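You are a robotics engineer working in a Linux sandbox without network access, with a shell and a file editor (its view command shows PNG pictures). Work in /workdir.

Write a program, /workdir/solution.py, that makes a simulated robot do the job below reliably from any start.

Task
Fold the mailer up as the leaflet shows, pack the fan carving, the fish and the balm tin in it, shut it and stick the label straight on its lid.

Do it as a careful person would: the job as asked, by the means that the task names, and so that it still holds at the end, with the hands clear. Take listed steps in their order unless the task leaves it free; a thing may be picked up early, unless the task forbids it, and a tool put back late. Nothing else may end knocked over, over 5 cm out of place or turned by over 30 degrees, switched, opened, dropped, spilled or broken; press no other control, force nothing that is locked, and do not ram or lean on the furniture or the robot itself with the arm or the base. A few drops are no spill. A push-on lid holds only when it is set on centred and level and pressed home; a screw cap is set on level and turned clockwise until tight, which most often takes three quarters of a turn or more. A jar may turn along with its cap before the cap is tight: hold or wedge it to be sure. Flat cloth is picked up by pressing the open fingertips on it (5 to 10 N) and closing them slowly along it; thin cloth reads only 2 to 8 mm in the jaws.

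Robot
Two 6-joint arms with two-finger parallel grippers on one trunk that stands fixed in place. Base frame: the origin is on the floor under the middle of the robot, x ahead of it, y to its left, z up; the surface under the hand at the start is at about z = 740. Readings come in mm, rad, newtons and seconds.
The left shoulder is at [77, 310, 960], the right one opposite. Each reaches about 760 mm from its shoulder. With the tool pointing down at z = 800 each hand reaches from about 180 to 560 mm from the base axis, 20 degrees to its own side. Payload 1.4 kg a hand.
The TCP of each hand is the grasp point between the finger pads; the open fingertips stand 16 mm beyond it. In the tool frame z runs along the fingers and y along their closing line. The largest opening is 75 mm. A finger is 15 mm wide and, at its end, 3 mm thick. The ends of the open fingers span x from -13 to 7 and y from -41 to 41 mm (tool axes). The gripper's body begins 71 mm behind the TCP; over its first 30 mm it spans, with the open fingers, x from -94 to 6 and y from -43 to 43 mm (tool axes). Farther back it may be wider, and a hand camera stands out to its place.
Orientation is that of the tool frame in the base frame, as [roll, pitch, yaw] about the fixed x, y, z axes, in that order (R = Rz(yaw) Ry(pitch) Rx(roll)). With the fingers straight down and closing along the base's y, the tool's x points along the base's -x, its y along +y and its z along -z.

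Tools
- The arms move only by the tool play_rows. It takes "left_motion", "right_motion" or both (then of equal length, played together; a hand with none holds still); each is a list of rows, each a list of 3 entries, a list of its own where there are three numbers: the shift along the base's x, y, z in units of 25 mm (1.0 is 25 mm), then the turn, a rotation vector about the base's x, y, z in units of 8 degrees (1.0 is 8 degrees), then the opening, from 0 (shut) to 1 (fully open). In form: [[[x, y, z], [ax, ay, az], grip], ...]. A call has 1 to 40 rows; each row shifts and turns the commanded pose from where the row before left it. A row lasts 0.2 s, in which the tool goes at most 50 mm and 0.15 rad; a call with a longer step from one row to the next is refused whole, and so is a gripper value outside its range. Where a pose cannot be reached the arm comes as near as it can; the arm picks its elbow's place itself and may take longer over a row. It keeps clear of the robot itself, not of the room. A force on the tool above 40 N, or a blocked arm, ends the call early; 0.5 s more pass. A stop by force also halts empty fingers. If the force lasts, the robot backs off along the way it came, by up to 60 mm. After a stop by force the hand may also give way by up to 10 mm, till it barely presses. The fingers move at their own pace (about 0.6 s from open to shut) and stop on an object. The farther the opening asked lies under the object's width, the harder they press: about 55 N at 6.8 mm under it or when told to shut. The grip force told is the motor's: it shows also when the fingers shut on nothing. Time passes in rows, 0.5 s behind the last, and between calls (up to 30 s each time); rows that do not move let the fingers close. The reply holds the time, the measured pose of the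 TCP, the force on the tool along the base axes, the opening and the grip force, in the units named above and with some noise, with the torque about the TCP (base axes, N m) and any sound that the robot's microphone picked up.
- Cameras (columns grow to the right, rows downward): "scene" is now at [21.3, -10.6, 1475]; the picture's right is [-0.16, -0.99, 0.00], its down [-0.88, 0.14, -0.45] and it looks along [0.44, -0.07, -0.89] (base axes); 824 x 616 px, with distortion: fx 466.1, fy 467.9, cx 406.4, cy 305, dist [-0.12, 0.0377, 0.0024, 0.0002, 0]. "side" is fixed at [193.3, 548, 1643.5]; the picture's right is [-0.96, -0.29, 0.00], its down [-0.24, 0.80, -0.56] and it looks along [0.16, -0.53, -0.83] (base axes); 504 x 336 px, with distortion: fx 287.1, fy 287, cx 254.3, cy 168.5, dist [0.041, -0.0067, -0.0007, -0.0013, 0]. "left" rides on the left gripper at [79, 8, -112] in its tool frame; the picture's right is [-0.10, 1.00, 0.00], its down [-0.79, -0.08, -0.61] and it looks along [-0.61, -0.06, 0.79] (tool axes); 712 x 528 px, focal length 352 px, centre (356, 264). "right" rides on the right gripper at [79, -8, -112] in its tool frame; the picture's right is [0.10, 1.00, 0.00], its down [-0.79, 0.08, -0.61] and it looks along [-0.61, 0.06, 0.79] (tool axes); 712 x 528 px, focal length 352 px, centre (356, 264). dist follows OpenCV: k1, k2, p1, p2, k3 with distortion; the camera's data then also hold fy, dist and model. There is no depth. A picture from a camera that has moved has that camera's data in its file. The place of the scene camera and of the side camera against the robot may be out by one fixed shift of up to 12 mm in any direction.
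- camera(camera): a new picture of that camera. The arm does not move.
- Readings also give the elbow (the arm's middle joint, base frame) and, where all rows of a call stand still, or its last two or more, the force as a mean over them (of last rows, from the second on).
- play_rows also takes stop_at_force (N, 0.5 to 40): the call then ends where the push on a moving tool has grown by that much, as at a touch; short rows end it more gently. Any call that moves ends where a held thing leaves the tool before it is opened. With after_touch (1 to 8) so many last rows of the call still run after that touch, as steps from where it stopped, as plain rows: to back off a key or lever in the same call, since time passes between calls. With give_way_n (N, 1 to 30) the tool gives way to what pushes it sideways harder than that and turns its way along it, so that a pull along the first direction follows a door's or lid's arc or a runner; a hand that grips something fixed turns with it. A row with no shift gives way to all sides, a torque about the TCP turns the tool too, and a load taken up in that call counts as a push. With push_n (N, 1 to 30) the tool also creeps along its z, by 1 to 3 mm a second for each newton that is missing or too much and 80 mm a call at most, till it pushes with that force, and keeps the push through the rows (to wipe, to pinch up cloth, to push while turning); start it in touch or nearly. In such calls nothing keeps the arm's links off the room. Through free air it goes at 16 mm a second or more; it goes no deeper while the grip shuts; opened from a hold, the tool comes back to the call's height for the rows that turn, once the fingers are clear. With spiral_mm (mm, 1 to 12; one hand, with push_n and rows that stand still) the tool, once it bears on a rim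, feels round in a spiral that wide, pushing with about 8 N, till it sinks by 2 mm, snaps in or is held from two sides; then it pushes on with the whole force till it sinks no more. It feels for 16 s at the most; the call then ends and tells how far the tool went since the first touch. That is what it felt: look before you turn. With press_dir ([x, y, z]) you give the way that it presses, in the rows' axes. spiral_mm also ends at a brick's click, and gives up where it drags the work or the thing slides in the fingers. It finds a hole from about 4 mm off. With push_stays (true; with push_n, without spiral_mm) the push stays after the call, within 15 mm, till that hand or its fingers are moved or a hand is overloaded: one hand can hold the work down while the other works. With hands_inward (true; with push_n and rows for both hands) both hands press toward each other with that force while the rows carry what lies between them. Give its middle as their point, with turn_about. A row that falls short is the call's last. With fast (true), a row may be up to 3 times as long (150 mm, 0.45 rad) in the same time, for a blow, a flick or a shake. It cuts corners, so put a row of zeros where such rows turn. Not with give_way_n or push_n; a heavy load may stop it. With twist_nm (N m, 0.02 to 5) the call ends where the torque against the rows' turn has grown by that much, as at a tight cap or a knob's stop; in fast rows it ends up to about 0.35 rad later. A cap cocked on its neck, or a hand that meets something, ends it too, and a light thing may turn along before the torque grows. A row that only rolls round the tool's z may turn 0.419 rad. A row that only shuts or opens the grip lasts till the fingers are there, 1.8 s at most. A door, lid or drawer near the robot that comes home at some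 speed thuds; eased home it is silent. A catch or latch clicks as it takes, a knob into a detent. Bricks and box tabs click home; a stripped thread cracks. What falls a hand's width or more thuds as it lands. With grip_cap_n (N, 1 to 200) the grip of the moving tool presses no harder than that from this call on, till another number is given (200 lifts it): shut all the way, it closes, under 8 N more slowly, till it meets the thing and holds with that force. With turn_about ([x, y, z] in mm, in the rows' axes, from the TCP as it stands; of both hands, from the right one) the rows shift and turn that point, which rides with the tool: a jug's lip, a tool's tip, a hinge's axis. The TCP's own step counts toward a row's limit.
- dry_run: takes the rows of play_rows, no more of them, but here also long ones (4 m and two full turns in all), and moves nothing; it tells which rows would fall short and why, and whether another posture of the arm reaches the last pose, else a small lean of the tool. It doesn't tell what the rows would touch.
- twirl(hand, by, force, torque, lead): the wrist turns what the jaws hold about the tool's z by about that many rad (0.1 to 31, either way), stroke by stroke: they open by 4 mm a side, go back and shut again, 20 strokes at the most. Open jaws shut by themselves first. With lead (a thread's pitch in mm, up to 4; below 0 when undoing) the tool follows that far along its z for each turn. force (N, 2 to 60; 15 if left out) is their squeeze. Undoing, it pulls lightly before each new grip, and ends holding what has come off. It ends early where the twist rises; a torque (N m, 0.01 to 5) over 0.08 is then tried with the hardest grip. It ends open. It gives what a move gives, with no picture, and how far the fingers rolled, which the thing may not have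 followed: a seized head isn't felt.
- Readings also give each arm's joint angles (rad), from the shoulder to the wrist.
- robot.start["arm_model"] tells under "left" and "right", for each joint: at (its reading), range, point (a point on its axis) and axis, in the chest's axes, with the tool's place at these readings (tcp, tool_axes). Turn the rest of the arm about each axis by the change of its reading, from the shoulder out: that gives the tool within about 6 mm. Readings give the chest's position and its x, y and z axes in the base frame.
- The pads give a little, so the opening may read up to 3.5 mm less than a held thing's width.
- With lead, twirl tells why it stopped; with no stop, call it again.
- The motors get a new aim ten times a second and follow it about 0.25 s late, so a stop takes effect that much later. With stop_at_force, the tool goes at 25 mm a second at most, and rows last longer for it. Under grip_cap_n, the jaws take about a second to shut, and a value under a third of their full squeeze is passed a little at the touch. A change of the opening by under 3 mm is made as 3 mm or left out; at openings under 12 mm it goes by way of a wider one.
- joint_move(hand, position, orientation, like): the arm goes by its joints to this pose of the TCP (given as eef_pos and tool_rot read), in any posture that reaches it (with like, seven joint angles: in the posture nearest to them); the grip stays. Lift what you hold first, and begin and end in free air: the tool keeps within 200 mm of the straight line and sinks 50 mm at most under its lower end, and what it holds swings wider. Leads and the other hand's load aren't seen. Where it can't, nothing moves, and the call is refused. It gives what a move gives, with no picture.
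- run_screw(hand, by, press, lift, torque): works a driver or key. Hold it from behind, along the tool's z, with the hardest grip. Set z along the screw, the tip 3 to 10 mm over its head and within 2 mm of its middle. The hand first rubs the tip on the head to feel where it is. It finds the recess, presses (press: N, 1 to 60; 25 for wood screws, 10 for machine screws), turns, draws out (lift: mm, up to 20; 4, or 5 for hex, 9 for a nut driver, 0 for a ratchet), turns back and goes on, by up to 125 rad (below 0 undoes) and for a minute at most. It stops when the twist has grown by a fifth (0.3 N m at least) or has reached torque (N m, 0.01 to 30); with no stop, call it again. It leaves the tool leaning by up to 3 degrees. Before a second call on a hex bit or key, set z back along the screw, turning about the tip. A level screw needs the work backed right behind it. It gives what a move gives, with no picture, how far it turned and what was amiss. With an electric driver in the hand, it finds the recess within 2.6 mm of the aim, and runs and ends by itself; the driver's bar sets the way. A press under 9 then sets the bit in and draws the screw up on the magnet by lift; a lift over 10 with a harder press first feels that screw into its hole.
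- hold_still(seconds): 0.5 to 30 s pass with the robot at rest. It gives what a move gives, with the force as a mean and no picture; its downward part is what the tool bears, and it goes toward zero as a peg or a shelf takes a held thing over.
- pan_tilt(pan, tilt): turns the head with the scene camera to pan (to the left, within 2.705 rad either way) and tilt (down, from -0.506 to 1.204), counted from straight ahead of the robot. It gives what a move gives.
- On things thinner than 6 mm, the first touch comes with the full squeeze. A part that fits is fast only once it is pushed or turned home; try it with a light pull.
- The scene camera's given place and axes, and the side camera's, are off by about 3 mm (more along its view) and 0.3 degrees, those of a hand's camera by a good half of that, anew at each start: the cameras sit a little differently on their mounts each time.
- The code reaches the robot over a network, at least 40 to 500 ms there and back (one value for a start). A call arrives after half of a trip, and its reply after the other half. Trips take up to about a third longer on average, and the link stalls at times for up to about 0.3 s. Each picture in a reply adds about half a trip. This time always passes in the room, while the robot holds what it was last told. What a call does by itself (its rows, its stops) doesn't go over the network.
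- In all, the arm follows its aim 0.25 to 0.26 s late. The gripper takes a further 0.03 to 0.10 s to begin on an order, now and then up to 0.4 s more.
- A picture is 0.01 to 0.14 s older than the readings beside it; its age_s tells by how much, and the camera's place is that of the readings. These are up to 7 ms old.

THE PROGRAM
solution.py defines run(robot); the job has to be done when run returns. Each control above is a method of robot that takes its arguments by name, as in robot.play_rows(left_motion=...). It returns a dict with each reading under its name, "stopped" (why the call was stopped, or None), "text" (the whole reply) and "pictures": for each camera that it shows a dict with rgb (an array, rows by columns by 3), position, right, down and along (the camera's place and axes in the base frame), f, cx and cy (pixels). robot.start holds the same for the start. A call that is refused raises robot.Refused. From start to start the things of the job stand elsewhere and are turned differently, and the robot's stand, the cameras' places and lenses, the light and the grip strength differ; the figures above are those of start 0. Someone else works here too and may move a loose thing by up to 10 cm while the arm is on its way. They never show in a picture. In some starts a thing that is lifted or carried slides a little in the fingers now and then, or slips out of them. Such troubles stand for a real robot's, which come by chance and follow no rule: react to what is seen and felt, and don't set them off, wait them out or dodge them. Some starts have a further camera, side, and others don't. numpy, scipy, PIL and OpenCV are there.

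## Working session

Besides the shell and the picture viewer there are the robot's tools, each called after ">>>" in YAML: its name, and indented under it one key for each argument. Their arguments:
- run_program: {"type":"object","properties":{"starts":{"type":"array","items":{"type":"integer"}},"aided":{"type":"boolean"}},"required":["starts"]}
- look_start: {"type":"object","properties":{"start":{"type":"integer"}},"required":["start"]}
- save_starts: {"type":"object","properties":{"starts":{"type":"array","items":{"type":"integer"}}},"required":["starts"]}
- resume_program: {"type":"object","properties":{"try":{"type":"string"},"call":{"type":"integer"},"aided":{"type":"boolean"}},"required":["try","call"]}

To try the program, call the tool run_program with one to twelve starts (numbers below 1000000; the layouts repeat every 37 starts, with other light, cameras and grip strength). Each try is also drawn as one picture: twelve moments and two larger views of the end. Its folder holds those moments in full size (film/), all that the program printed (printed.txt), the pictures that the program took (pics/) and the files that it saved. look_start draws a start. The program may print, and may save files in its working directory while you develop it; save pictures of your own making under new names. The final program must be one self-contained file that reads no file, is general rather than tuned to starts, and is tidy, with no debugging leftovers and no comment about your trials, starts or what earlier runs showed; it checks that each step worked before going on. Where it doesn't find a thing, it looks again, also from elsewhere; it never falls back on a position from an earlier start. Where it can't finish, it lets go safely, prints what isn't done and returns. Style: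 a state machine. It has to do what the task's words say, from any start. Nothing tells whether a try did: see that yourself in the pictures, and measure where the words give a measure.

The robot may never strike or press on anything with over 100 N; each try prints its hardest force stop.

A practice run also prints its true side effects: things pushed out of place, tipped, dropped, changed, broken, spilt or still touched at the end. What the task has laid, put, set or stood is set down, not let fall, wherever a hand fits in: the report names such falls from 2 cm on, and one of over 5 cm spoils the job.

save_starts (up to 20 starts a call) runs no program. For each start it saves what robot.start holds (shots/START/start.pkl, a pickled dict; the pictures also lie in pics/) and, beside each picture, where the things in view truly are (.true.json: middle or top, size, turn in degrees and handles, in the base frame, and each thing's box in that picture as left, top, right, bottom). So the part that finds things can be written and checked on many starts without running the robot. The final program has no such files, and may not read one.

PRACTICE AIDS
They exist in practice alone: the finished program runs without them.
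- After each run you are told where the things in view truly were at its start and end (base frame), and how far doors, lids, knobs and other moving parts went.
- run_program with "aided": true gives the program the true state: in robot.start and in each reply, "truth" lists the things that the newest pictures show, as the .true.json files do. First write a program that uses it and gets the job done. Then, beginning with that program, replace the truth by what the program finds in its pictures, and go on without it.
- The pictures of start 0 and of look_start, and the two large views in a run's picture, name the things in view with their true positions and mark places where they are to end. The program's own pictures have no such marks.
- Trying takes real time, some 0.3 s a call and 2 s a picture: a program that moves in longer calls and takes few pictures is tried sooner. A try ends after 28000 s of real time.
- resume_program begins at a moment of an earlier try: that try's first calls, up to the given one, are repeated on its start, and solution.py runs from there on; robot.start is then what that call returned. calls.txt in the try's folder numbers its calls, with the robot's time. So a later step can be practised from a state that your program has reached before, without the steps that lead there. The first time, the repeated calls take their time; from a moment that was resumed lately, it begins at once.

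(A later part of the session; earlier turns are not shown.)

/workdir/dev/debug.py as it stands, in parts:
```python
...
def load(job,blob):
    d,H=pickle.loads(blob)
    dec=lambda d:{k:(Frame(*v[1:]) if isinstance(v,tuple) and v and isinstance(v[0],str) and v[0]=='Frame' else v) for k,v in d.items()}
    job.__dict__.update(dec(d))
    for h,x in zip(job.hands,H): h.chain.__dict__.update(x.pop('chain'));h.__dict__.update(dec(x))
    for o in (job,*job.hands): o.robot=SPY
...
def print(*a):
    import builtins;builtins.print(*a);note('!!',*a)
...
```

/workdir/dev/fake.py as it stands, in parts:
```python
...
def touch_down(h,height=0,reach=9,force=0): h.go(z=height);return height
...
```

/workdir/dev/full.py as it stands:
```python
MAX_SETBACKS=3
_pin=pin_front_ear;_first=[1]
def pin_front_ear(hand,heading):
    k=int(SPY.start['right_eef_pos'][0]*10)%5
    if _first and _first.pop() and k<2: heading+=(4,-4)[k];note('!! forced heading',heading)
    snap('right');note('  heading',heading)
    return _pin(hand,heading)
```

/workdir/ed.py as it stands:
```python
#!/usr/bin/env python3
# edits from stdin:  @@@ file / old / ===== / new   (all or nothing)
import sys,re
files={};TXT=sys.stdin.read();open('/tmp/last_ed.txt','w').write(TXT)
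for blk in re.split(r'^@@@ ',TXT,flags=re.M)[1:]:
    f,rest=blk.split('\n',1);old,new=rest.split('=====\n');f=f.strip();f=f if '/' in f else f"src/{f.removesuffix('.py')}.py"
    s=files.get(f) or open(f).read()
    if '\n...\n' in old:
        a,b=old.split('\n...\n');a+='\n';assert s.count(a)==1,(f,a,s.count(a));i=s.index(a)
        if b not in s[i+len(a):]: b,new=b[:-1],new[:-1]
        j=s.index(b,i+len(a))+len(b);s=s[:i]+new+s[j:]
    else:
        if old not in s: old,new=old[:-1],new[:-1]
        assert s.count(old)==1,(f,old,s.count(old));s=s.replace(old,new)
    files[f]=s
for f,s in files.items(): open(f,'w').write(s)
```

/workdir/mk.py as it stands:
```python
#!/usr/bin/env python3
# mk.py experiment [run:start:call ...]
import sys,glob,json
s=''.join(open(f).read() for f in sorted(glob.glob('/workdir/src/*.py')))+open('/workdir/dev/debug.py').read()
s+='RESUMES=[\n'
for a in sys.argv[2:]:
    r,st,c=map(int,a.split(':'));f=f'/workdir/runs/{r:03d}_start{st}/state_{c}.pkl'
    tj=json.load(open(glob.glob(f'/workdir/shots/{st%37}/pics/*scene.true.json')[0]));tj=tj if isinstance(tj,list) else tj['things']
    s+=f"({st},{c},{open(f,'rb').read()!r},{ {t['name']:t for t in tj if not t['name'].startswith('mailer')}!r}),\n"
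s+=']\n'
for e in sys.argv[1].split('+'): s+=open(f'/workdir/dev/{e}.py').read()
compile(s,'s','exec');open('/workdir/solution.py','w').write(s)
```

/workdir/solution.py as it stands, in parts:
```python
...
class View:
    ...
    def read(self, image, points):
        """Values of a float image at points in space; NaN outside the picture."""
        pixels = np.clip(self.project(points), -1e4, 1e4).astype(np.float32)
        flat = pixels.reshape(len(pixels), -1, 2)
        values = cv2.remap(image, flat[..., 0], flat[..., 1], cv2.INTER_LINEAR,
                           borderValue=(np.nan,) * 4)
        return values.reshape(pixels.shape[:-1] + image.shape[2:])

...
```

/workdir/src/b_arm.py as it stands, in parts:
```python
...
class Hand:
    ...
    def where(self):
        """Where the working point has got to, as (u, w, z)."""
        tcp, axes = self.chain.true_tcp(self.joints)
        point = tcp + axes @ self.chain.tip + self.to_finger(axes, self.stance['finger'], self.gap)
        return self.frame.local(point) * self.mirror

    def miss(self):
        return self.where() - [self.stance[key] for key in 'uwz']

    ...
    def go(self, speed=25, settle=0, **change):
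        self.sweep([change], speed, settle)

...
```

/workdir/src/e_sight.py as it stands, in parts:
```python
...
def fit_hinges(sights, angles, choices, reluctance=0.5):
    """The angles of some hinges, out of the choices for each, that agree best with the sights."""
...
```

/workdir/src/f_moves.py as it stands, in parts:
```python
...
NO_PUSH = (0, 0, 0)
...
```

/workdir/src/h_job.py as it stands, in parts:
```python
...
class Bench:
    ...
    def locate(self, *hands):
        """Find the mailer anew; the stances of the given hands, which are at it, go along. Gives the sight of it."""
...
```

```bash
cd /workdir; cat > wing.py <<'E'
#!/usr/bin/env python3
import pickle,sys,glob
for d in sorted(sum((glob.glob(f'runs/{a}') for a in sys.argv[1:]),[])):
    try: L=pickle.load(open(d+'/log.pkl','rb'))
    except Exception: continue
    cur={};pre={}
    for n,k,r in L:
        if k!='loc':
            for t in r.get('truth') or []:
                if 'now' in t: cur[t['name'][7:]]=t['now']
            if cur.get('lid',0)<40: pre=dict(cur)
    if cur.get('lid',0)>80: print(d[5:],' '.join('%s %.0f>%.0f'%(k,pre.get(k,-1),cur.get(k,-1)) for k in cur if 'wing' in k or 'tuck' in k or k=='lid'))
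E
chmod +x wing.py; ./wing.py '08[5-7]_*'
```

```text
085_start0 right lid wing 103>103 lid 34>91 left lid wing 99>99 tuck flap 114>88
085_start11 left lid wing 98>98 lid 34>91 right lid wing 104>103 tuck flap 114>88
085_start13 left lid wing 98>98 lid 35>92 right lid wing 103>103 tuck flap 114>88
085_start14 lid 37>91 left lid wing 100>100 right lid wing 103>103 tuck flap 112>88
085_start2 left lid wing 97>97 lid 34>92 right lid wing 103>103 tuck flap 114>88
085_start22 lid 36>92 left lid wing 97>96 right lid wing 103>103 tuck flap 114>88
085_start4 left lid wing 100>100 lid 35>92 right lid wing 103>103 tuck flap 114>88
085_start5 left lid wing 100>99 lid 34>91 right lid wing 103>103 tuck flap 114>88
085_start6 left lid wing 98>98 lid 35>92 right lid wing 103>103 tuck flap 114>88
085_start7 left lid wing 97>89 lid 38>92 right lid wing 103>103 tuck flap 111>88
085_start9 left lid wing 98>98 lid 35>92 right lid wing 103>103 tuck flap 114>88
086_start10 right lid wing 103>103 left lid wing 98>97 lid 34>92 tuck flap 114>88
086_start45 left lid wing 99>99 lid 34>92 right lid wing 103>103 tuck flap 114>88
086_start49 left lid wing 98>98 lid 33>92 right lid wing 103>103 tuck flap 114>88
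086_start52 lid 34>92 left lid wing 99>98 right lid wing 103>103 tuck flap 114>88
086_start57 right lid wing 103>103 left lid wing 98>98 lid 37>92 tuck flap 112>88
086_start60 lid 35>92 left lid wing 96>96 right lid wing 103>103 tuck flap 114>88
086_start61 left lid wing 99>98 lid 33>92 right lid wing 103>103 tuck flap 114>88
086_start70 right lid wing 103>103 lid 34>92 left lid wing 97>96 tuck flap 114>88
087_start11 left lid wing 98>98 lid 35>92 right lid wing 103>103 tuck flap 114>88
087_start14 lid 36>92 left lid wing 100>98 right lid wing 103>103 tuck flap 112>88
087_start25 lid 34>92 right lid wing 103>103 left lid wing 98>98 tuck flap 114>88
087_start28 lid 35>92 left lid wing 97>97 right lid wing 103>103 tuck flap 114>88
087_start31 right lid wing 103>103 left lid wing 98>98 lid 36>92 tuck flap 113>88
087_start32 lid 34>92 left lid wing 98>96 right lid wing 103>103 tuck flap 114>88
087_start34 lid 37>92 left lid wing 97>126 right lid wing 103>103 tuck flap 114>88
087_start35 lid 35>92 left lid wing 100>126 right lid wing 103>103 tuck flap 114>88
087_start39 left lid wing 97>97 lid 34>92 right lid wing 103>103 tuck flap 114>88
087_start47 left lid wing 98>98 lid 34>92 right lid wing 103>103 tuck flap 114>88
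087_start53 lid 36>92 left lid wing 99>98 right lid wing 103>103 tuck flap 114>88
087_start67 left lid wing 97>97 lid 35>92 right lid wing 103>103 tuck flap 114>88
```

```bash
cd /workdir; python3 - <<'E'
import pickle
L=pickle.load(open('runs/087_start67/log.pkl','rb'));cur={}
for n,k,r in L:
    if k!='loc':
        for t in r.get('truth') or []: cur[t['name']]=t
for k,t in cur.items(): print(k,{a:b for a,b in t.items() if a not in('name','box','axis','pivot','centre','corners','own_corners')})
E
a=$(grep "saved.*-> crease_wings" runs/087_start67/out.txt | head -1 | awk '{print $3}'); grep -A32 "saved.*-> crease_wings" runs/087_start67/out.txt | sed -E 's/ (Lfe|Rfe|Lbe|Rbe|Ri|Ro|Rt|Li|Lo|Lt|B|F)=[-0-9]+//g' | cut -c1-190; grep -h SOUND runs/087_start67/out.txt
```

```text
mailer {'size': [196.0, 123.0, 3.0], 'yaw': -98.0, 'tilt': 0, 'foot_top_z': [740.0, 743.0]}
fan carving {'size': [97.0, 54.0, 16.0], 'yaw': -27.0, 'tilt': 0, 'foot_top_z': [743.0, 759.0]}
mailer inside {'top': [340.0, 20.0, 743.0], 'size': [152.0, 96.0], 'yaw': -98.0}
fish {'size': [92.0, 35.0, 17.0], 'yaw': -9.0, 'tilt': 0, 'foot_top_z': [743.0, 760.0]}
balm tin {'size': [49.0, 49.0, 16.0], 'yaw': -97.0, 'tilt': 0, 'foot_top_z': [743.0, 759.0]}
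label {'size': [60.0, 90.0, 0.0], 'yaw': -97.0, 'tilt': 2, 'foot_top_z': [812.0, 816.0]}
yellow duster {'top_z': 802.0, 'lies_open': 0.31}
mailer back wall {'moves': 'turns', 'now': 90.7, 'shut_open': [90.0, 0.0]}
mailer right outer wall {'moves': 'turns', 'now': 89.6, 'shut_open': [90.0, 0.0]}
mailer front wall {'moves': 'turns', 'now': 89.4, 'shut_open': [90.0, 0.0]}
mailer right back ear {'handles': [[335.0, -75.0, 772.0]], 'moves': 'turns', 'now': 89.6, 'shut_open': [90.0, 0.0]}
mailer right front ear {'handles': [[311.0, -72.0, 773.0]], 'moves': 'turns', 'now': 89.5, 'shut_open': [90.0, 0.0]}
mailer right wall top {'moves': 'turns', 'now': 89.5, 'shut_open': [90.0, 0.0]}
blue duster {'top_z': 794.0, 'lies_open': 0.35}
order board {'size': [130.0, 250.0, 9.0], 'yaw': -90.0, 'tilt': 0, 'foot_top_z': [740.0, 749.0]}
mailer left outer wall {'moves': 'turns', 'now': 89.6, 'shut_open': [90.0, 0.0]}
label feeder {'size': [120.0, 118.0, 75.0], 'yaw': -90.0, 'tilt': 0, 'foot_top_z': [740.0, 815.0]}
mailer right inner wall {'handles': [[324.0, -69.0, 750.0]], 'moves': 'turns', 'now': 89.9, 'shut_open': [90.0, 0.0]}
mailer left inner wall {'handles': [[349.0, 111.0, 751.0]], 'moves': 'turns', 'now': 94.4, 'shut_open': [90.0, 0.0]}
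mailer left wall top {'moves': 'turns', 'now': 85.0, 'shut_open': [90.0, 0.0]}
green t-shirt {'top_z': 884.0, 'lies_open': 0.12, 'neck': [576.0, -620.0, 744.0]}
mailer left back ear {'handles': [[361.0, 113.0, 772.0]], 'moves': 'turns', 'now': 89.6, 'shut_open': [90.0, 0.0]}
mailer left lid wing {'handles': [[338.0, 101.0, 756.0]], 'moves': 'turns', 'now': 97.0, 'shut_open': [90.0, 0.0]}
mailer lid {'moves': 'turns', 'now': 91.5, 'shut_open': [90.0, 0.0]}
mailer left front ear {'handles': [[337.0, 117.0, 773.0]], 'moves': 'turns', 'now': 89.6, 'shut_open': [90.0, 0.0]}
mailer right lid wing {'handles': [[317.0, -52.0, 757.0]], 'moves': 'turns', 'now': 103.1, 'shut_open': [90.0, 0.0]}
mailer tuck flap {'handles': [[278.0, 29.0, 752.0]], 'moves': 'turns', 'now': 88.1, 'shut_open': [90.0, 0.0]}
== saved 749 -> crease_wings t778
751 fold_wing* r t781 at [ -1.7 210.5 150.7] miss [-1.7  0.5  0.7] F [-0.2  1.8  1.3] p-2 gap 6.4 | [352.0, 15.0, 741.0] -91.0 0 T=69
  NEAR 753 right feeder 8 step 3/6 cam
  NEAR 753 right label 7 step 3/6 cam
753 fold_wing r t784 at [ 84.5 134.3 129.7] miss [-2.  -0.  -0.3] F [ 5.5 -2.3 -2.4] p-0 gap 6.4 | [352.0, 15.0, 741.0] -91.0 0 T=69
  NEAR 755 right feeder 9 step 0/23 cam
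755 fold_wing r t789 at [ 49.3  53.6 128. ] miss [-1.2  1.6 -2. ] F [-5.1 -3.4  1.9] p0 gap 14.1 | [352.0, 15.0, 742.0] -91.0 0 Rw=162 T=69
757 fold_wing r t791 at [ 58.6  53.9 128. ] miss [-2.4  1.9 -2. ] F [-5.9 -2.   0.6] p-0 gap 5.7 | [351.0, 16.0, 742.0] -91.0 0 Lw=1 Rw=172 T=69
759 crease_wings r t792 at [ 57.7  53.4 126.2] miss [-3.3  1.5 -3.8] F [-4.7 -5.2  7.9] p-1 gap 5.7 | [351.0, 16.0, 742.0] -91.0 0 Lw=1 Rw=172 T=69
761 crease_wings l t793 at [ 65.   71.  150.4] miss [1.5 1.  0.4] F [-3.8 -0.7  0.5] p0 gap 30.1 | [352.0, 16.0, 742.0] -91.0 0 Lw=1 Rw=172 T=69
763 crease_wings l t795 at [ 67.2 192.  165.2] miss [3.7 2.  0.2] F [-3.6 -1.9  0.1] p-0 gap 30.1 | [352.0, 17.0, 742.0] -91.0 0 Lw=1 Rw=172 T=69
764 LOC 353 17 -1 moved [0. 3.] err [ 0.5 -1.3 -0.3] [48] 
766 fold_wing* l t798 at [  0.9 210.1 151.2] miss [0.9 0.1 1.2] F [ 4.   1.7 -2.4] p-1 gap 6.2 | [352.0, 17.0, 742.0] -91.0 0 Lw=1 L=-1 Rw=172 T=69
768 fold_wing l t800 at [ 85.4 133.8 131.5] miss [-1.1 -0.5  1.5] F [ 1.6  2.2 -2.5] p-3 gap 6.2 | [352.0, 17.0, 741.0] -91.0 0 Lw=1 L=-1 Rw=172 T=69
770 fold_wing l t805 at [ 48.6  53.5 128.8] miss [-1.9  1.6 -1.2] F [-6.5  1.5  2.1] p-2 gap 13.9 | [353.0, 18.0, 742.0] -92.0 0 Lw=164 L=-1 Rw=172 T=69
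772 fold_wing l t807 at [ 57.7  53.9 128.4] miss [-3.3  2.  -1.6] F [-6.9  1.7  2.6] p-2 gap 6.4 | [352.0, 18.0, 742.0] -92.0 0 Lw=172 Rw=172 T=69
774 crease_wings l t808 at [ 57.7  53.9 128.4] miss [-3.3  2.  -1.6] F [-6.9  2.7  2.1] p-2 gap 6.4 | [352.0, 18.0, 742.0] -92.0 0 Lw=172 Rw=172 T=69
776 leave_wing l t812 at [ 35.6 191.8 172. ] miss [2.1 1.8 2. ] F [-3.2 -2.5  0.6] p-2 gap 74.6 | [352.0, 18.0, 742.0] -92.0 0 Lw=97 L=-1 Rw=172 T=69
778 leave_wing r t816 at [ 33.8 188.8 170.5] miss [ 0.3 -1.2  0.5] F [-3.7  2.4  0.8] p0 gap 73.7 | [353.0, 20.0, 741.0] -91.0 0 Lw=97 Rw=104
779 LOC 354 20 -1 moved [1.  2.8] err [ 0.  -1.8 -0.2] [47] 
== saved 779 -> shut_lid t816
781 fold_tuck* r t819 at [ 29.6 169.  280.1] miss [-0.4 -1.   0.1] F [ 1.2 -0.4 -1.6] p1 gap 12.3 | [353.0, 20.0, 741.0] -91.0 0 Lw=97 L=-1 Rw=104 T=69
783 fold_tuck r t822 at [ 49.8   5.3 242.3] miss [-0.1  0.3 -0.6] F [-4.7 -3.  -2.4] p0 gap 32.3 | [353.0, 20.0, 741.0] -91.0 0 Lw=97 L=-1 Rw=104 T=69
785 fold_tuck r t824 at [ 22.4   6.  229.5] miss [-6.7  1.  -2.8] F [3.2 0.8 1.3] p-1 gap 55.0 | [353.0, 20.0, 741.0] -91.0 0 Lw=97 L=-1 Rw=104 T=69
787 fold_tuck r t825 at [ 11.    7.1 212.4] miss [-4.8  2.1 -2.2] F [5.1 1.1 1.5] p-1 gap 68.0 | [353.0, 20.0, 741.0] -91.0 0 Lw=97 Rw=104 T=75
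789 fold_tuck r t826 at [  8.    7.4 189.5] miss [-3.5  2.4 -3.5] F [2.5 0.9 3.2] p-0 gap 70.8 | [353.0, 20.0, 741.0] -91.0 0 Lw=97 L=1 Rw=104 T=96
791 fold_tuck r t827 at [  9.7   8.1 177. ] miss [-4.3  3.1 -1.4] F [ 0.1 -1.6  4.2] p-0 gap 70.8 | [353.0, 20.0, 741.0] -91.0 0 Lw=97 L=2 Rw=104 T=108
793 lower_lid r t829 at [ -6.4   6.5 162.2] miss [-4.   1.5 -2.8] F [3.  0.9 6.5] p1 gap 46.4 | [353.0, 20.0, 741.0] -91.0 0 Lw=97 L=14 Rw=103 T=114
795 lower_lid r t831 at [-34.7   4.8 132.2] miss [-1.8 -0.2 -0.2] F [ 1.1 -0.1  5.3] p10 gap 50.2 | [353.0, 20.0, 741.0] -91.0 0 Lw=97 L=35 Rw=103 T=114
797 lower_lid r t834 at [-49.7   4.8  90. ] miss [-1.5 -0.2 -0.6] F [-1.  -1.1  5.7] p32 gap 50.2 | [356.0, 21.0, 741.0] -92.0 0 Lw=97 L=60 Rw=103 T=114
799 lower_lid r t836 at [ -3.8   5.7 114.1] miss [4.5 0.7 1. ] F [-2.8 -2.4  1. ] p17 gap 53.9 | [358.0, 21.0, 741.0] -91.0 0 Lw=97 L=61 Rw=103 T=106
801 lower_lid r t838 at [  1.4   0.8 109.1] miss [14.4 -4.2  6.1] F [-0.3 -1.7  4.5] p5 gap 64.5 | [358.0, 21.0, 741.0] -92.0 0 Lw=97 L=61 Rw=103 T=106
803 press_lid r t841 at [-9.6  1.5 78.8] miss [ 8.7 -3.5  3. ] F [1.1 0.3 5.2] p-2 gap 70.8 | [337.0, 20.0, 741.0] -97.0 0 L=87 Rw=103 T=92
  SOUND 439 {'heard': 'click, click'}
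  SOUND 505 {'heard': 'click, click'}
```

```bash
cd /workdir; ./ed.py <<'E'
@@@ f_moves
    hand.go(w=edge + 7, z=20, push=NO_PUSH)
    table = touch_down(hand)
    hand.go(w=edge, z=hand.stance['z'] - 0.8, push=(0, -14, 0), speed=1)
=====
    for margin in 8, 12, 16:
        hand.go(w=edge + margin, z=20, push=NO_PUSH)
        table = touch_down(hand)
        hand.go(w=edge, z=hand.stance['z'] - 0.8, push=(0, -14, 0), speed=1)
        if hand.where()[1] > edge - 10:
            break
@@@ f_moves
    hand.clicks, force = 0, 24
=====
    hand.clicks, force, home = 0, 24, 0
@@@ f_moves
    for _ in range(18):
        full = np.linalg.norm(hand.force) > 32.5 or force > 50
...
            break
=====
    for _ in range(20):
        full = np.linalg.norm(hand.force) > 32.5 or force > 53
        force += 0 if full else 3
        hand.go(push=(0, 0, -force), settle=8 if full else 4)
        home += full and hand.clicks > 0
        if home == 5:
            break
@@@ g_pack
    lag = hand.miss()[2]
    for z in np.arange(24, -12, -2.5):
...
            break
=====
    lag, force = hand.miss()[2], hand.force[2]
    for z in np.arange(24, -12, -2.5):
        hand.go(z=z, w=place['w'] + np.interp(z, (13, 16), (0, 8)), speed=4)
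        if hand.miss()[2] - lag > np.interp(hand.force[2] - force, (0, 4), (4.5, 2.5)):
            break
@@@ h_job
        left, right, ear = self.left, self.right, 'right front ear'
        skew = fit_hinges([self.locate(right)], self.folds, {ear: np.arange(82, 101, 0.5)}, 0)[ear] - 91.2
        right.go(push=NO_PUSH)
        for further in 0, 2.3, -2.3, 4.5, -4.5, 1, -1:
=====
        left, right = self.left, self.right
        self.locate(right)
        right.go(push=NO_PUSH)
        for heading in -0.2, -1.5, 1.3, -0.8, 0.5, -2.2, 2, -1.2, 0:
@@@ h_job
pin_front_ear(right, -skew / 3 - further * np.sign(skew)):
=====
pin_front_ear(right, heading):
E
echo "MAX_SETBACKS=4" > dev/full.py; ./mk.py full; python3 dev/fake.py | tail -8; python3 - <<'E'
import glob,re
# touch detection statistics in lay
for d in sorted(glob.glob('/workdir/runs/087_*')):
    out=[];seq=[]
    for l in open(d+'/out.txt'):
        m=re.match(r'(\d+) lay l \S+ at \[(.*?)\] miss \[(.*?)\] F \[(.*?)\]',l)
        if m: seq.append([[float(x) for x in m[i].split()] for i in (2,3,4)])
        elif seq and re.match(r'\d+ (hover|check)',l):
            lag,f=seq[2][1][2],seq[2][2][2];e=seq[-3]
            out.append('z%.0f rise %.1f dF %.0f'%(e[0][2],e[1][2]-lag,e[2][2]-f));seq=[]
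    print(d[-7:],' | '.join(out))
E
```

```text
Not done: sticking the label on straight
300 -170 880.8000000000001 {('grip_back_ear', 'l'): 4, ('leave_back_ear', 'l'): 7, ('start_tuck', 'r'): 4, ('fold_tuck', 'r'): 3, ('leave_tuck', 'r'): 6, ('fold_wing', 'r'): 20, ('leave_wing', 'r'): 13}
Not done: sticking the label on straight
345 30 878.2 {('hold_lid', 'l'): 13, ('fold_wing', 'r'): 4, ('crease_wings', 'l'): 4, ('fold_wing', 'l'): 19, ('leave_wing', 'l'): 9}
Not done: sticking the label on straight
320 -70 883.4000000000001 {('hold_lid', 'l'): 3, ('fold_wing', 'r'): 16, ('fold_wing', 'l'): 8, ('leave_wing', 'r'): 6}
start11 z11 rise 2.8 dF 7 | z4 rise 4.3 dF 11 | z7 rise 2.9 dF 10
start14 z9 rise 3.8 dF 9 | z5 rise 3.7 dF 8 | z7 rise 2.8 dF 12
start25 z12 rise 3.4 dF 5 | z6 rise 3.1 dF 5 | z7 rise 2.9 dF 10
start28 z7 rise 2.6 dF 6 | z3 rise 4.5 dF 10 | z5 rise 4.1 dF 8
start31 z8 rise 4.4 dF 8 | z7 rise 2.9 dF 7 | z9 rise 4.3 dF 8
start32 z11 rise 2.6 dF 6 | z5 rise 4.4 dF 7 | z8 rise 3.4 dF 11
start34 z8 rise 3.2 dF 5 | z18 rise 2.5 dF 0 | z15 rise 3.3 dF 6
start35 z12 rise 3.9 dF 9 | z20 rise 2.5 dF 0 | z16 rise 2.5 dF 1
start39 z9 rise 3.7 dF 9 | z7 rise 3.3 dF 7 | z8 rise 4.0 dF 7
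start47 z12 rise 3.5 dF 12 | z4 rise 4.0 dF 10 | z7 rise 2.8 dF 10
start53 z10 rise 2.6 dF 3 | z3 rise 4.2 dF 12 | z7 rise 3.2 dF 7
start67 z10 rise 4.2 dF 10 | z8 rise 4.4 dF 12 | z7 rise 2.5 dF 6
```

```bash
cd /workdir; cp -r src old/src_088; cat src/*.py > solution.py; python3 -c "import ast;ast.parse(open('solution.py').read())"; grep -n "truth\|open(" solution.py; python3 -m pyflakes solution.py 2>&1 | head
```

```text
python3.13: No module named pyflakes
```

>>> run_program:
  starts: [100,101,102,103,104,105,106,107,108,109,110,111]
  aided: false

```text
start 100: the program ran to its end; ended at 1049 s after 929 calls; force stops 0; side effects: none; picture: runs/088_start100/film.png
truly, at the start (base frame, mm): mailer middle [409.0, -119.0, 741.0], turned -100.0 degrees; fan carving middle [625.0, 217.0, 757.0], turned -90.0 degrees; mailer inside top [413.0, -120.0, 743.0], turned -100.0 degrees; fish middle [545.0, 218.0, 757.0], turned -90.0 degrees; balm tin middle [465.0, 216.0, 757.0], turned -90.0 degrees; label middle [510.0, -450.0, 815.0], turned -90.0 degrees; mailer front wall middle [313.0, -102.0, 741.0], turned to 0.0 degrees (shut 90.0, open 0.0); mailer right front ear middle [292.0, -222.0, 741.0], turned to -0.0 degrees (shut 90.0, open 0.0); yellow duster middle [358.0, 366.0, 758.0], its own corners [[268.0, 404.0, 741.0], [249.0, 359.0, 741.0], [448.0, 365.0, 741.0], [398.0, 435.0, 743.0]], 31% lying open; mailer right outer wall middle [384.0, -252.0, 741.0], turned to 0.0 degrees (shut 90.0, open 0.0); mailer left front ear middle [336.0, 19.0, 741.0], turned to -0.0 degrees (shut 90.0, open 0.0); mailer right wall top middle [377.0, -291.0, 741.0], turned to 0.0 degrees (shut 90.0, open 0.0); mailer left outer wall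 middle [433.0, 14.0, 741.0], turned to 0.0 degrees (shut 90.0, open 0.0); mailer back wall middle [505.0, -137.0, 741.0], turned to -0.0 degrees (shut 90.0, open 0.0); mailer right inner wall middle [370.0, -330.0, 741.0], turned to 0.0 degrees (shut 90.0, open 0.0); mailer right back ear middle [482.0, -257.0, 741.0], turned to 0.0 degrees (shut 90.0, open 0.0)
truly, at the end (base frame, mm): mailer middle [364.0, -43.0, 741.0], turned -93.0 degrees; fan carving middle [367.0, -84.0, 751.0], turned -27.0 degrees; mailer inside top [368.0, -44.0, 743.0], turned -93.0 degrees; balm tin middle [373.0, 9.0, 751.0], turned -94.0 degrees; label middle [361.0, -65.0, 814.0], turned -93.0 degrees; yellow duster middle [358.0, 366.0, 758.0], its own corners [[268.0, 404.0, 741.0], [249.0, 359.0, 741.0], [448.0, 365.0, 741.0], [398.0, 435.0, 743.0]], 31% lying open; label feeder middle [548.0, -450.0, 777.0], turned -90.0 degrees; mailer right wall top middle [358.0, -138.0, 815.0], turned to 88.5 degrees (shut 90.0, open 0.0); blue duster middle [584.0, 374.0, 755.0], its own corners [[560.0, 367.0, 746.0], [515.0, 342.0, 741.0], [694.0, 345.0, 741.0], [690.0, 470.0, 741.0]], 35% lying open; mailer right outer wall middle [358.0, -142.0, 778.0], turned to 89.6 degrees (shut 90.0, open 0.0); mailer right front ear middle [324.0, -136.0, 777.0], turned to 89.6 degrees (shut 90.0, open 0.0); mailer right inner wall middle [358.0, -135.0, 779.0], turned to 90.9 degrees (shut 90.0, open 0.0); mailer right back ear middle [391.0, -140.0, 776.0], turned to 89.6 degrees (shut 90.0, open 0.0); mailer right lid wing middle [361.0, -124.0, 786.0], turned to 103.1 degrees (shut 90.0, open 0.0); order board middle [545.0, 216.0, 744.0], turned -90.0 degrees; mailer left wall top middle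 [370.0, 52.0, 815.0], turned to 85.4 degrees (shut 90.0, open 0.0)
truly, parts that move: mailer front wall turns from 90 (shut) to 0 (open) degrees: 0 at the start, 0 to 91.1 on the way, 89.4 at the end; mailer right front ear turns from 90 (shut) to 0 (open) degrees: -0 at the start, -0 to 172 on the way, 89.6 at the end; mailer right outer wall turns from 90 (shut) to 0 (open) degrees: 0 at the start, -0.1 to 90.4 on the way, 89.6 at the end; mailer left front ear turns from 90 (shut) to 0 (open) degrees: -0 at the start, -0 to 170.5 on the way, 89.6 at the end; mailer right wall top turns from 90 (shut) to 0 (open) degrees: 0 at the start, -0.4 to 90.1 on the way, 88.5 at the end; mailer left outer wall turns from 90 (shut) to 0 (open) degrees: 0 at the start, 0 to 90.4 on the way, 89.6 at the end; mailer back wall turns from 90 (shut) to 0 (open) degrees: -0 at the start, -0 to 92.2 on the way, 90.7 at the end; mailer right inner wall turns from 90 (shut) to 0 (open) degrees: 0 at the start, 0 to 140.8 on the way, 90.9 at the end
The mailer is packed, shut and labelled.

start 101: the program ran to its end; ended at 1051 s after 955 calls; force stops 0; side effects: none; picture: runs/088_start101/film.png
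truly, at the start (base frame, mm): mailer middle [354.0, 30.0, 741.0], turned -94.0 degrees; fan carving middle [541.0, 354.0, 757.0], turned -94.0 degrees; mailer inside top [358.0, 29.0, 743.0], turned -94.0 degrees; fish middle [461.0, 360.0, 757.0], turned -94.0 degrees; balm tin middle [381.0, 364.0, 757.0], turned -94.0 degrees; label middle [464.0, -274.0, 815.0], turned -87.0 degrees; yellow duster middle [308.0, 516.0, 758.0], its own corners [[218.0, 554.0, 741.0], [199.0, 509.0, 741.0], [398.0, 515.0, 741.0], [348.0, 585.0, 743.0]], 31% lying open; mailer right front ear middle [249.0, -87.0, 741.0], turned to -0.0 degrees (shut 90.0, open 0.0); mailer front wall middle [256.0, 36.0, 741.0], turned to 0.0 degrees (shut 90.0, open 0.0); mailer right outer wall middle [345.0, -105.0, 741.0], turned to 0.0 degrees (shut 90.0, open 0.0); mailer right wall top middle [343.0, -145.0, 741.0], turned to 0.0 degrees (shut 90.0, open 0.0); mailer right inner wall middle [340.0, -184.0, 741.0], turned to 0.0 degrees (shut 90.0, open 0.0); mailer right back ear middle [442.0, -99.0, 741.0], turned to 0.0 degrees (shut 90.0, open 0.0); mailer back wall middle [452.0, 23.0, 741.0], turned to -0.0 degrees (shut 90.0, open 0.0); mailer left front ear middle [265.0, 158.0, 741.0], turned to -0.0 degrees (shut 90.0, open 0.0); mailer left outer wall middle [362.0, 164.0, 741.0], turned to 0.0 degrees (shut 90.0, open 0.0)
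truly, at the end (base frame, mm): mailer middle [351.0, 26.0, 741.0], turned -92.0 degrees; fan carving middle [354.0, -18.0, 751.0], turned -22.0 degrees; mailer inside top [355.0, 26.0, 743.0], turned -92.0 degrees; fish middle [354.0, 35.0, 751.0], turned -1.0 degrees; balm tin middle [352.0, 77.0, 751.0], turned -94.0 degrees; label middle [348.0, 6.0, 814.0], turned -92.0 degrees; yellow duster middle [308.0, 516.0, 758.0], its own corners [[218.0, 554.0, 741.0], [199.0, 509.0, 741.0], [398.0, 515.0, 741.0], [348.0, 585.0, 743.0]], 31% lying open; order board middle [461.0, 359.0, 744.0], turned -94.0 degrees; blue duster middle [534.0, 524.0, 755.0], its own corners [[510.0, 517.0, 746.0], [465.0, 492.0, 741.0], [644.0, 495.0, 741.0], [640.0, 620.0, 741.0]], 35% lying open; label feeder middle [502.0, -272.0, 777.0], turned -87.0 degrees; mailer left wall top middle [353.0, 121.0, 815.0], turned to 85.0 degrees (shut 90.0, open 0.0); mailer left front ear middle [319.0, 122.0, 777.0], turned to 89.6 degrees (shut 90.0, open 0.0); mailer left outer wall middle [353.0, 124.0, 778.0], turned to 89.6 degrees (shut 90.0, open 0.0); mailer left inner wall middle [353.0, 117.0, 779.0], turned to 94.4 degrees (shut 90.0, open 0.0); mailer left lid wing middle [355.0, 109.0, 785.0], turned to 98.5 degrees (shut 90.0, open 0.0); mailer left back ear middle [387.0, 120.0, 776.0], turned to 89.6 degrees (shut 90.0, open 0.0)
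truly, parts that move: mailer right front ear turns from 90 (shut) to 0 (open) degrees: -0 at the start, -0 to 172 on the way, 89.6 at the end; mailer front wall turns from 90 (shut) to 0 (open) degrees: 0 at the start, 0 to 90.4 on the way, 89.4 at the end; mailer right outer wall turns from 90 (shut) to 0 (open) degrees: 0 at the start, 0 to 90.4 on the way, 89.6 at the end; mailer right wall top turns from 90 (shut) to 0 (open) degrees: 0 at the start, -1.5 to 91.2 on the way, 89.3 at the end; mailer right inner wall turns from 90 (shut) to 0 (open) degrees: 0 at the start, 0 to 137.1 on the way, 90.2 at the end; mailer right back ear turns from 90 (shut) to 0 (open) degrees: 0 at the start, 0 to 172 on the way, 89.6 at the end; mailer back wall turns from 90 (shut) to 0 (open) degrees: -0 at the start, -0 to 91.3 on the way, 90.7 at the end; mailer left front ear turns from 90 (shut) to 0 (open) degrees: -0 at the start, -0 to 169.1 on the way, 89.6 at the end
The mailer is packed, shut and labelled.

start 102: the program ran to its end; ended at 968 s after 960 calls; force stops 0; side effects: none; picture: runs/088_start102/film.png
truly, at the start (base frame, mm): mailer middle [341.0, -122.0, 741.0], turned -86.0 degrees; fan carving middle [563.0, 209.0, 757.0], turned -92.0 degrees; mailer inside top [345.0, -122.0, 743.0], turned -86.0 degrees; fish middle [483.0, 213.0, 757.0], turned -92.0 degrees; balm tin middle [403.0, 215.0, 757.0], turned -92.0 degrees; label middle [462.0, -435.0, 815.0], turned -90.0 degrees; yellow duster middle [308.0, 366.0, 758.0], its own corners [[218.0, 404.0, 741.0], [199.0, 359.0, 741.0], [398.0, 365.0, 741.0], [348.0, 435.0, 743.0]], 31% lying open; mailer front wall middle [243.0, -130.0, 741.0], turned to 0.0 degrees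 (shut 90.0, open 0.0); mailer right front ear middle [253.0, -252.0, 741.0], turned to -0.0 degrees (shut 90.0, open 0.0); mailer right outer wall middle [351.0, -257.0, 741.0], turned to 0.0 degrees (shut 90.0, open 0.0); mailer right wall top middle [354.0, -297.0, 741.0], turned to 0.0 degrees (shut 90.0, open 0.0); mailer back wall middle [439.0, -115.0, 741.0], turned to -0.0 degrees (shut 90.0, open 0.0); mailer right back ear middle [446.0, -238.0, 741.0], turned to 0.0 degrees (shut 90.0, open 0.0); mailer right inner wall middle [357.0, -336.0, 741.0], turned to 0.0 degrees (shut 90.0, open 0.0); mailer left front ear middle [235.0, -7.0, 741.0], turned to -0.0 degrees (shut 90.0, open 0.0); mailer left outer wall middle [331.0, 12.0, 741.0], turned to 0.0 degrees (shut 90.0, open 0.0)
truly, at the end (base frame, mm): mailer middle [346.0, -22.0, 741.0], turned -91.0 degrees; fan carving middle [353.0, -62.0, 751.0], turned -18.0 degrees; mailer inside top [350.0, -22.0, 743.0], turned -91.0 degrees; fish middle [351.0, -10.0, 751.0], turned -1.0 degrees; balm tin middle [348.0, 30.0, 751.0], turned -94.0 degrees; label middle [342.0, -41.0, 814.0], turned -91.0 degrees; yellow duster middle [308.0, 366.0, 758.0], its own corners [[218.0, 404.0, 741.0], [199.0, 359.0, 741.0], [398.0, 365.0, 741.0], [348.0, 435.0, 743.0]], 31% lying open; label feeder middle [500.0, -435.0, 777.0], turned -90.0 degrees; blue duster middle [534.0, 374.0, 755.0], its own corners [[510.0, 367.0, 746.0], [465.0, 342.0, 741.0], [644.0, 345.0, 741.0], [640.0, 470.0, 741.0]], 35% lying open; mailer right wall top middle [343.0, -117.0, 815.0], turned to 90.0 degrees (shut 90.0, open 0.0); mailer right outer wall middle [343.0, -121.0, 778.0], turned to 89.6 degrees (shut 90.0, open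 0.0); mailer right front ear middle [309.0, -116.0, 777.0], turned to 89.6 degrees (shut 90.0, open 0.0); mailer right inner wall middle [343.0, -113.0, 779.0], turned to 89.4 degrees (shut 90.0, open 0.0); mailer right back ear middle [377.0, -118.0, 776.0], turned to 89.6 degrees (shut 90.0, open 0.0); mailer right lid wing middle [345.0, -103.0, 786.0], turned to 103.1 degrees (shut 90.0, open 0.0); order board middle [483.0, 212.0, 744.0], turned -92.0 degrees
truly, parts that move: mailer front wall turns from 90 (shut) to 0 (open) degrees: 0 at the start, 0 to 91.1 on the way, 89.4 at the end; mailer right front ear turns from 90 (shut) to 0 (open) degrees: -0 at the start, -0 to 172 on the way, 89.6 at the end; mailer right outer wall turns from 90 (shut) to 0 (open) degrees: 0 at the start, 0 to 90.4 on the way, 89.6 at the end; mailer right wall top turns from 90 (shut) to 0 (open) degrees: 0 at the start, -0.8 to 91 on the way, 90 at the end; mailer back wall turns from 90 (shut) to 0 (open) degrees: -0 at the start, -0 to 92.2 on the way, 90.7 at the end; mailer right back ear turns from 90 (shut) to 0 (open) degrees: 0 at the start, 0 to 172 on the way, 89.6 at the end; mailer right inner wall turns from 90 (shut) to 0 (open) degrees: 0 at the start, 0 to 140.8 on the way, 89.4 at the end; mailer left front ear turns from 90 (shut) to 0 (open) degrees: -0 at the start, -0 to 171.5 on the way, 89.6 at the end
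The mailer is packed, shut and labelled.

start 103: the program ran to its end; ended at 991 s after 1001 calls; force stops 0; side effects: none; picture: runs/088_start103/film.png
truly, at the start (base frame, mm): mailer middle [324.0, -167.0, 741.0], turned -91.0 degrees; fan carving middle [550.0, 165.0, 757.0], turned -90.0 degrees; mailer inside top [328.0, -167.0, 743.0], turned -91.0 degrees; fish middle [470.0, 166.0, 757.0], turned -90.0 degrees; balm tin middle [390.0, 165.0, 757.0], turned -90.0 degrees; label middle [462.0, -485.0, 815.0], turned -90.0 degrees; yellow duster middle [308.0, 316.0, 758.0], its own corners [[218.0, 354.0, 741.0], [199.0, 309.0, 741.0], [398.0, 315.0, 741.0], [348.0, 385.0, 743.0]], 31% lying open; mailer front wall middle [226.0, -164.0, 741.0], turned to 0.0 degrees (shut 90.0, open 0.0); mailer right front ear middle [224.0, -287.0, 741.0], turned to -0.0 degrees (shut 90.0, open 0.0); mailer back wall middle [422.0, -169.0, 741.0], turned to -0.0 degrees (shut 90.0, open 0.0); mailer left front ear middle [230.0, -42.0, 741.0], turned to -0.0 degrees (shut 90.0, open 0.0); mailer right outer wall middle [321.0, -302.0, 741.0], turned to 0.0 degrees (shut 90.0, open 0.0); mailer left outer wall middle [327.0, -32.0, 741.0], turned to 0.0 degrees (shut 90.0, open 0.0); mailer right wall top middle [320.0, -342.0, 741.0], turned to 0.0 degrees (shut 90.0, open 0.0); mailer left wall top middle [328.0, 8.0, 741.0], turned to 0.0 degrees (shut 90.0, open 0.0); mailer right back ear middle [418.0, -292.0, 741.0], turned to 0.0 degrees (shut 90.0, open 0.0)
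truly, at the end (base frame, mm): mailer middle [366.0, -49.0, 741.0], turned -94.0 degrees; fan carving middle [373.0, -91.0, 751.0], turned -25.0 degrees; mailer inside top [370.0, -50.0, 743.0], turned -94.0 degrees; fish middle [375.0, -42.0, 751.0], turned -3.0 degrees; balm tin middle [373.0, -1.0, 751.0], turned -93.0 degrees; label middle [363.0, -70.0, 814.0], turned -94.0 degrees; yellow duster middle [308.0, 316.0, 758.0], its own corners [[218.0, 354.0, 741.0], [199.0, 309.0, 741.0], [398.0, 315.0, 741.0], [348.0, 385.0, 743.0]], 31% lying open; label feeder middle [500.0, -485.0, 777.0], turned -90.0 degrees; blue duster middle [534.0, 324.0, 755.0], its own corners [[510.0, 317.0, 746.0], [465.0, 292.0, 741.0], [644.0, 295.0, 741.0], [640.0, 420.0, 741.0]], 35% lying open; mailer right wall top middle [360.0, -144.0, 815.0], turned to 89.8 degrees (shut 90.0, open 0.0); mailer right outer wall middle [360.0, -148.0, 778.0], turned to 89.6 degrees (shut 90.0, open 0.0); mailer right front ear middle [326.0, -142.0, 777.0], turned to 89.6 degrees (shut 90.0, open 0.0); mailer right inner wall middle [360.0, -141.0, 779.0], turned to 89.7 degrees (shut 90.0, open 0.0); mailer right back ear middle [393.0, -147.0, 776.0], turned to 89.6 degrees (shut 90.0, open 0.0); mailer right lid wing middle [362.0, -130.0, 786.0], turned to 103.1 degrees (shut 90.0, open 0.0); order board middle [470.0, 165.0, 744.0], turned -90.0 degrees
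truly, parts that move: mailer front wall turns from 90 (shut) to 0 (open) degrees: 0 at the start, 0 to 91.1 on the way, 89.4 at the end; mailer right front ear turns from 90 (shut) to 0 (open) degrees: -0 at the start, -0 to 172 on the way, 89.6 at the end; mailer back wall turns from 90 (shut) to 0 (open) degrees: -0 at the start, -0 to 92.2 on the way, 90.7 at the end; mailer left front ear turns from 90 (shut) to 0 (open) degrees: -0 at the start, -0 to 171.8 on the way, 89.6 at the end; mailer right outer wall turns from 90 (shut) to 0 (open) degrees: 0 at the start, 0 to 90.4 on the way, 89.6 at the end; mailer left outer wall turns from 90 (shut) to 0 (open) degrees: 0 at the start, 0 to 90.4 on the way, 89.6 at the end; mailer right wall top turns from 90 (shut) to 0 (open) degrees: 0 at the start, -1.7 to 90.7 on the way, 89.8 at the end; mailer left wall top turns from 90 (shut) to 0 (open) degrees: 0 at the start, -0.9 to 90.4 on the way, 85.4 at the end
The mailer is packed, shut and labelled.

start 104: the program ran to its end; ended at 1166 s after 891 calls; force stops 0; side effects: none; picture: runs/088_start104/film.png
truly, at the start (base frame, mm): mailer middle [265.0, -17.0, 741.0], turned -91.0 degrees; fan carving middle [500.0, 315.0, 757.0], turned -90.0 degrees; mailer inside top [269.0, -17.0, 743.0], turned -91.0 degrees; fish middle [420.0, 316.0, 757.0], turned -90.0 degrees; balm tin middle [340.0, 315.0, 757.0], turned -90.0 degrees; label middle [412.0, -335.0, 815.0], turned -90.0 degrees; order board middle [420.0, 315.0, 744.0], turned -90.0 degrees; mailer right outer wall middle [261.0, -152.0, 741.0], turned to 0.0 degrees (shut 90.0, open 0.0); mailer back wall middle [363.0, -19.0, 741.0], turned to -0.0 degrees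 (shut 90.0, open 0.0); mailer front wall middle [167.0, -14.0, 741.0], turned to 0.0 degrees (shut 90.0, open 0.0); mailer right back ear middle [358.0, -142.0, 741.0], turned to 0.0 degrees (shut 90.0, open 0.0); mailer right front ear middle [165.0, -137.0, 741.0], turned to -0.0 degrees (shut 90.0, open 0.0); mailer right wall top middle [260.0, -191.0, 741.0], turned to 0.0 degrees (shut 90.0, open 0.0); mailer left inner wall middle [270.0, 197.0, 741.0], turned to 0.0 degrees (shut 90.0, open 0.0); yellow duster middle [258.0, 466.0, 758.0], its own corners [[168.0, 504.0, 741.0], [149.0, 459.0, 741.0], [348.0, 465.0, 741.0], [298.0, 535.0, 743.0]], 31% lying open; mailer right inner wall middle [259.0, -231.0, 741.0], turned to 0.0 degrees (shut 90.0, open 0.0)
truly, at the end (base frame, mm): mailer middle [347.0, 21.0, 741.0], turned -93.0 degrees; fan carving middle [361.0, -20.0, 751.0], turned -18.0 degrees; mailer inside top [351.0, 21.0, 743.0], turned -93.0 degrees; fish middle [355.0, 31.0, 751.0], turned -1.0 degrees; balm tin middle [351.0, 73.0, 751.0], turned -92.0 degrees; label middle [341.0, 0.0, 814.0], turned -92.0 degrees; yellow duster middle [258.0, 466.0, 758.0], its own corners [[168.0, 504.0, 741.0], [149.0, 459.0, 741.0], [348.0, 465.0, 741.0], [298.0, 535.0, 743.0]], 31% lying open; label feeder middle [450.0, -335.0, 777.0], turned -90.0 degrees; blue duster middle [483.0, 474.0, 755.0], its own corners [[460.0, 467.0, 746.0], [415.0, 442.0, 741.0], [594.0, 446.0, 741.0], [590.0, 570.0, 741.0]], 35% lying open; order board middle [420.0, 315.0, 744.0], turned -90.0 degrees; green t-shirt middle [608.0, -509.0, 784.0], its own corners (two of the hem, then the upper outer ends) [[600.0, -416.0, 743.0], [627.0, -520.0, 742.0], [479.0,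 -429.0, 752.0], [667.0, -441.0, 741.0]], the middle of its top edge [576.0, -620.0, 744.0], 12% lying open; mailer left wall top middle [352.0, 116.0, 815.0], turned to 85.3 degrees (shut 90.0, open 0.0); mailer left front ear middle [318.0, 118.0, 777.0], turned to 89.6 degrees (shut 90.0, open 0.0); mailer left outer wall middle [352.0, 120.0, 778.0], turned to 89.6 degrees (shut 90.0, open 0.0); mailer left inner wall middle [351.0, 112.0, 779.0], turned to 94.1 degrees (shut 90.0, open 0.0); mailer left lid wing middle [353.0, 104.0, 785.0], turned to 98.1 degrees (shut 90.0, open 0.0)
truly, parts that move: mailer right outer wall turns from 90 (shut) to 0 (open) degrees: 0 at the start, 0 to 90.5 on the way, 89.6 at the end; mailer back wall turns from 90 (shut) to 0 (open) degrees: -0 at the start, -0 to 92.2 on the way, 90.7 at the end; mailer front wall turns from 90 (shut) to 0 (open) degrees: 0 at the start, 0 to 90.5 on the way, 89.4 at the end; mailer right back ear turns from 90 (shut) to 0 (open) degrees: 0 at the start, 0 to 172 on the way, 89.6 at the end; mailer right front ear turns from 90 (shut) to 0 (open) degrees: -0 at the start, -0 to 172 on the way, 89.6 at the end; mailer right wall top turns from 90 (shut) to 0 (open) degrees: 0 at the start, -0.5 to 90.7 on the way, 88.4 at the end; mailer left inner wall turns from 90 (shut) to 0 (open) degrees: 0 at the start, 0 to 138.5 on the way, 94.1 at the end; mailer right inner wall turns from 90 (shut) to 0 (open) degrees: 0 at the start, 0 to 136.7 on the way, 91 at the end
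The mailer is packed, shut and labelled.

start 105: the program ran to its end; ended at 908 s after 904 calls; force stops 0; side effects: none; picture: runs/088_start105/film.png
truly, at the start (base frame, mm): mailer middle [352.0, -120.0, 741.0], turned -100.0 degrees; fan carving middle [600.0, 215.0, 757.0], turned -90.0 degrees; mailer inside top [356.0, -121.0, 743.0], turned -100.0 degrees; fish middle [520.0, 216.0, 757.0], turned -90.0 degrees; balm tin middle [440.0, 215.0, 757.0], turned -90.0 degrees; label middle [510.0, -446.0, 815.0], turned -95.0 degrees; mailer right outer wall middle [328.0, -253.0, 741.0], turned to 0.0 degrees (shut 90.0, open 0.0); yellow duster middle [358.0, 366.0, 758.0], its own corners [[268.0, 404.0, 741.0], [249.0, 359.0, 741.0], [448.0, 365.0, 741.0], [398.0, 435.0, 743.0]], 31% lying open; mailer right back ear middle [426.0, -258.0, 741.0], turned to 0.0 degrees (shut 90.0, open 0.0); mailer right wall top middle [321.0, -292.0, 741.0], turned to 0.0 degrees (shut 90.0, open 0.0); mailer back wall middle [449.0, -138.0, 741.0], turned to -0.0 degrees (shut 90.0, open 0.0); mailer right front ear middle [235.0, -224.0, 741.0], turned to -0.0 degrees (shut 90.0, open 0.0); mailer front wall middle [256.0, -103.0, 741.0], turned to 0.0 degrees (shut 90.0, open 0.0); mailer right inner wall middle [314.0, -331.0, 741.0], turned to 0.0 degrees (shut 90.0, open 0.0); mailer right lid wing middle [523.0, -267.0, 741.0], turned to 0.0 degrees (shut 90.0, open 0.0); mailer lid middle [543.0, -155.0, 741.0], turned to -0.0 degrees (shut 90.0, open 0.0)
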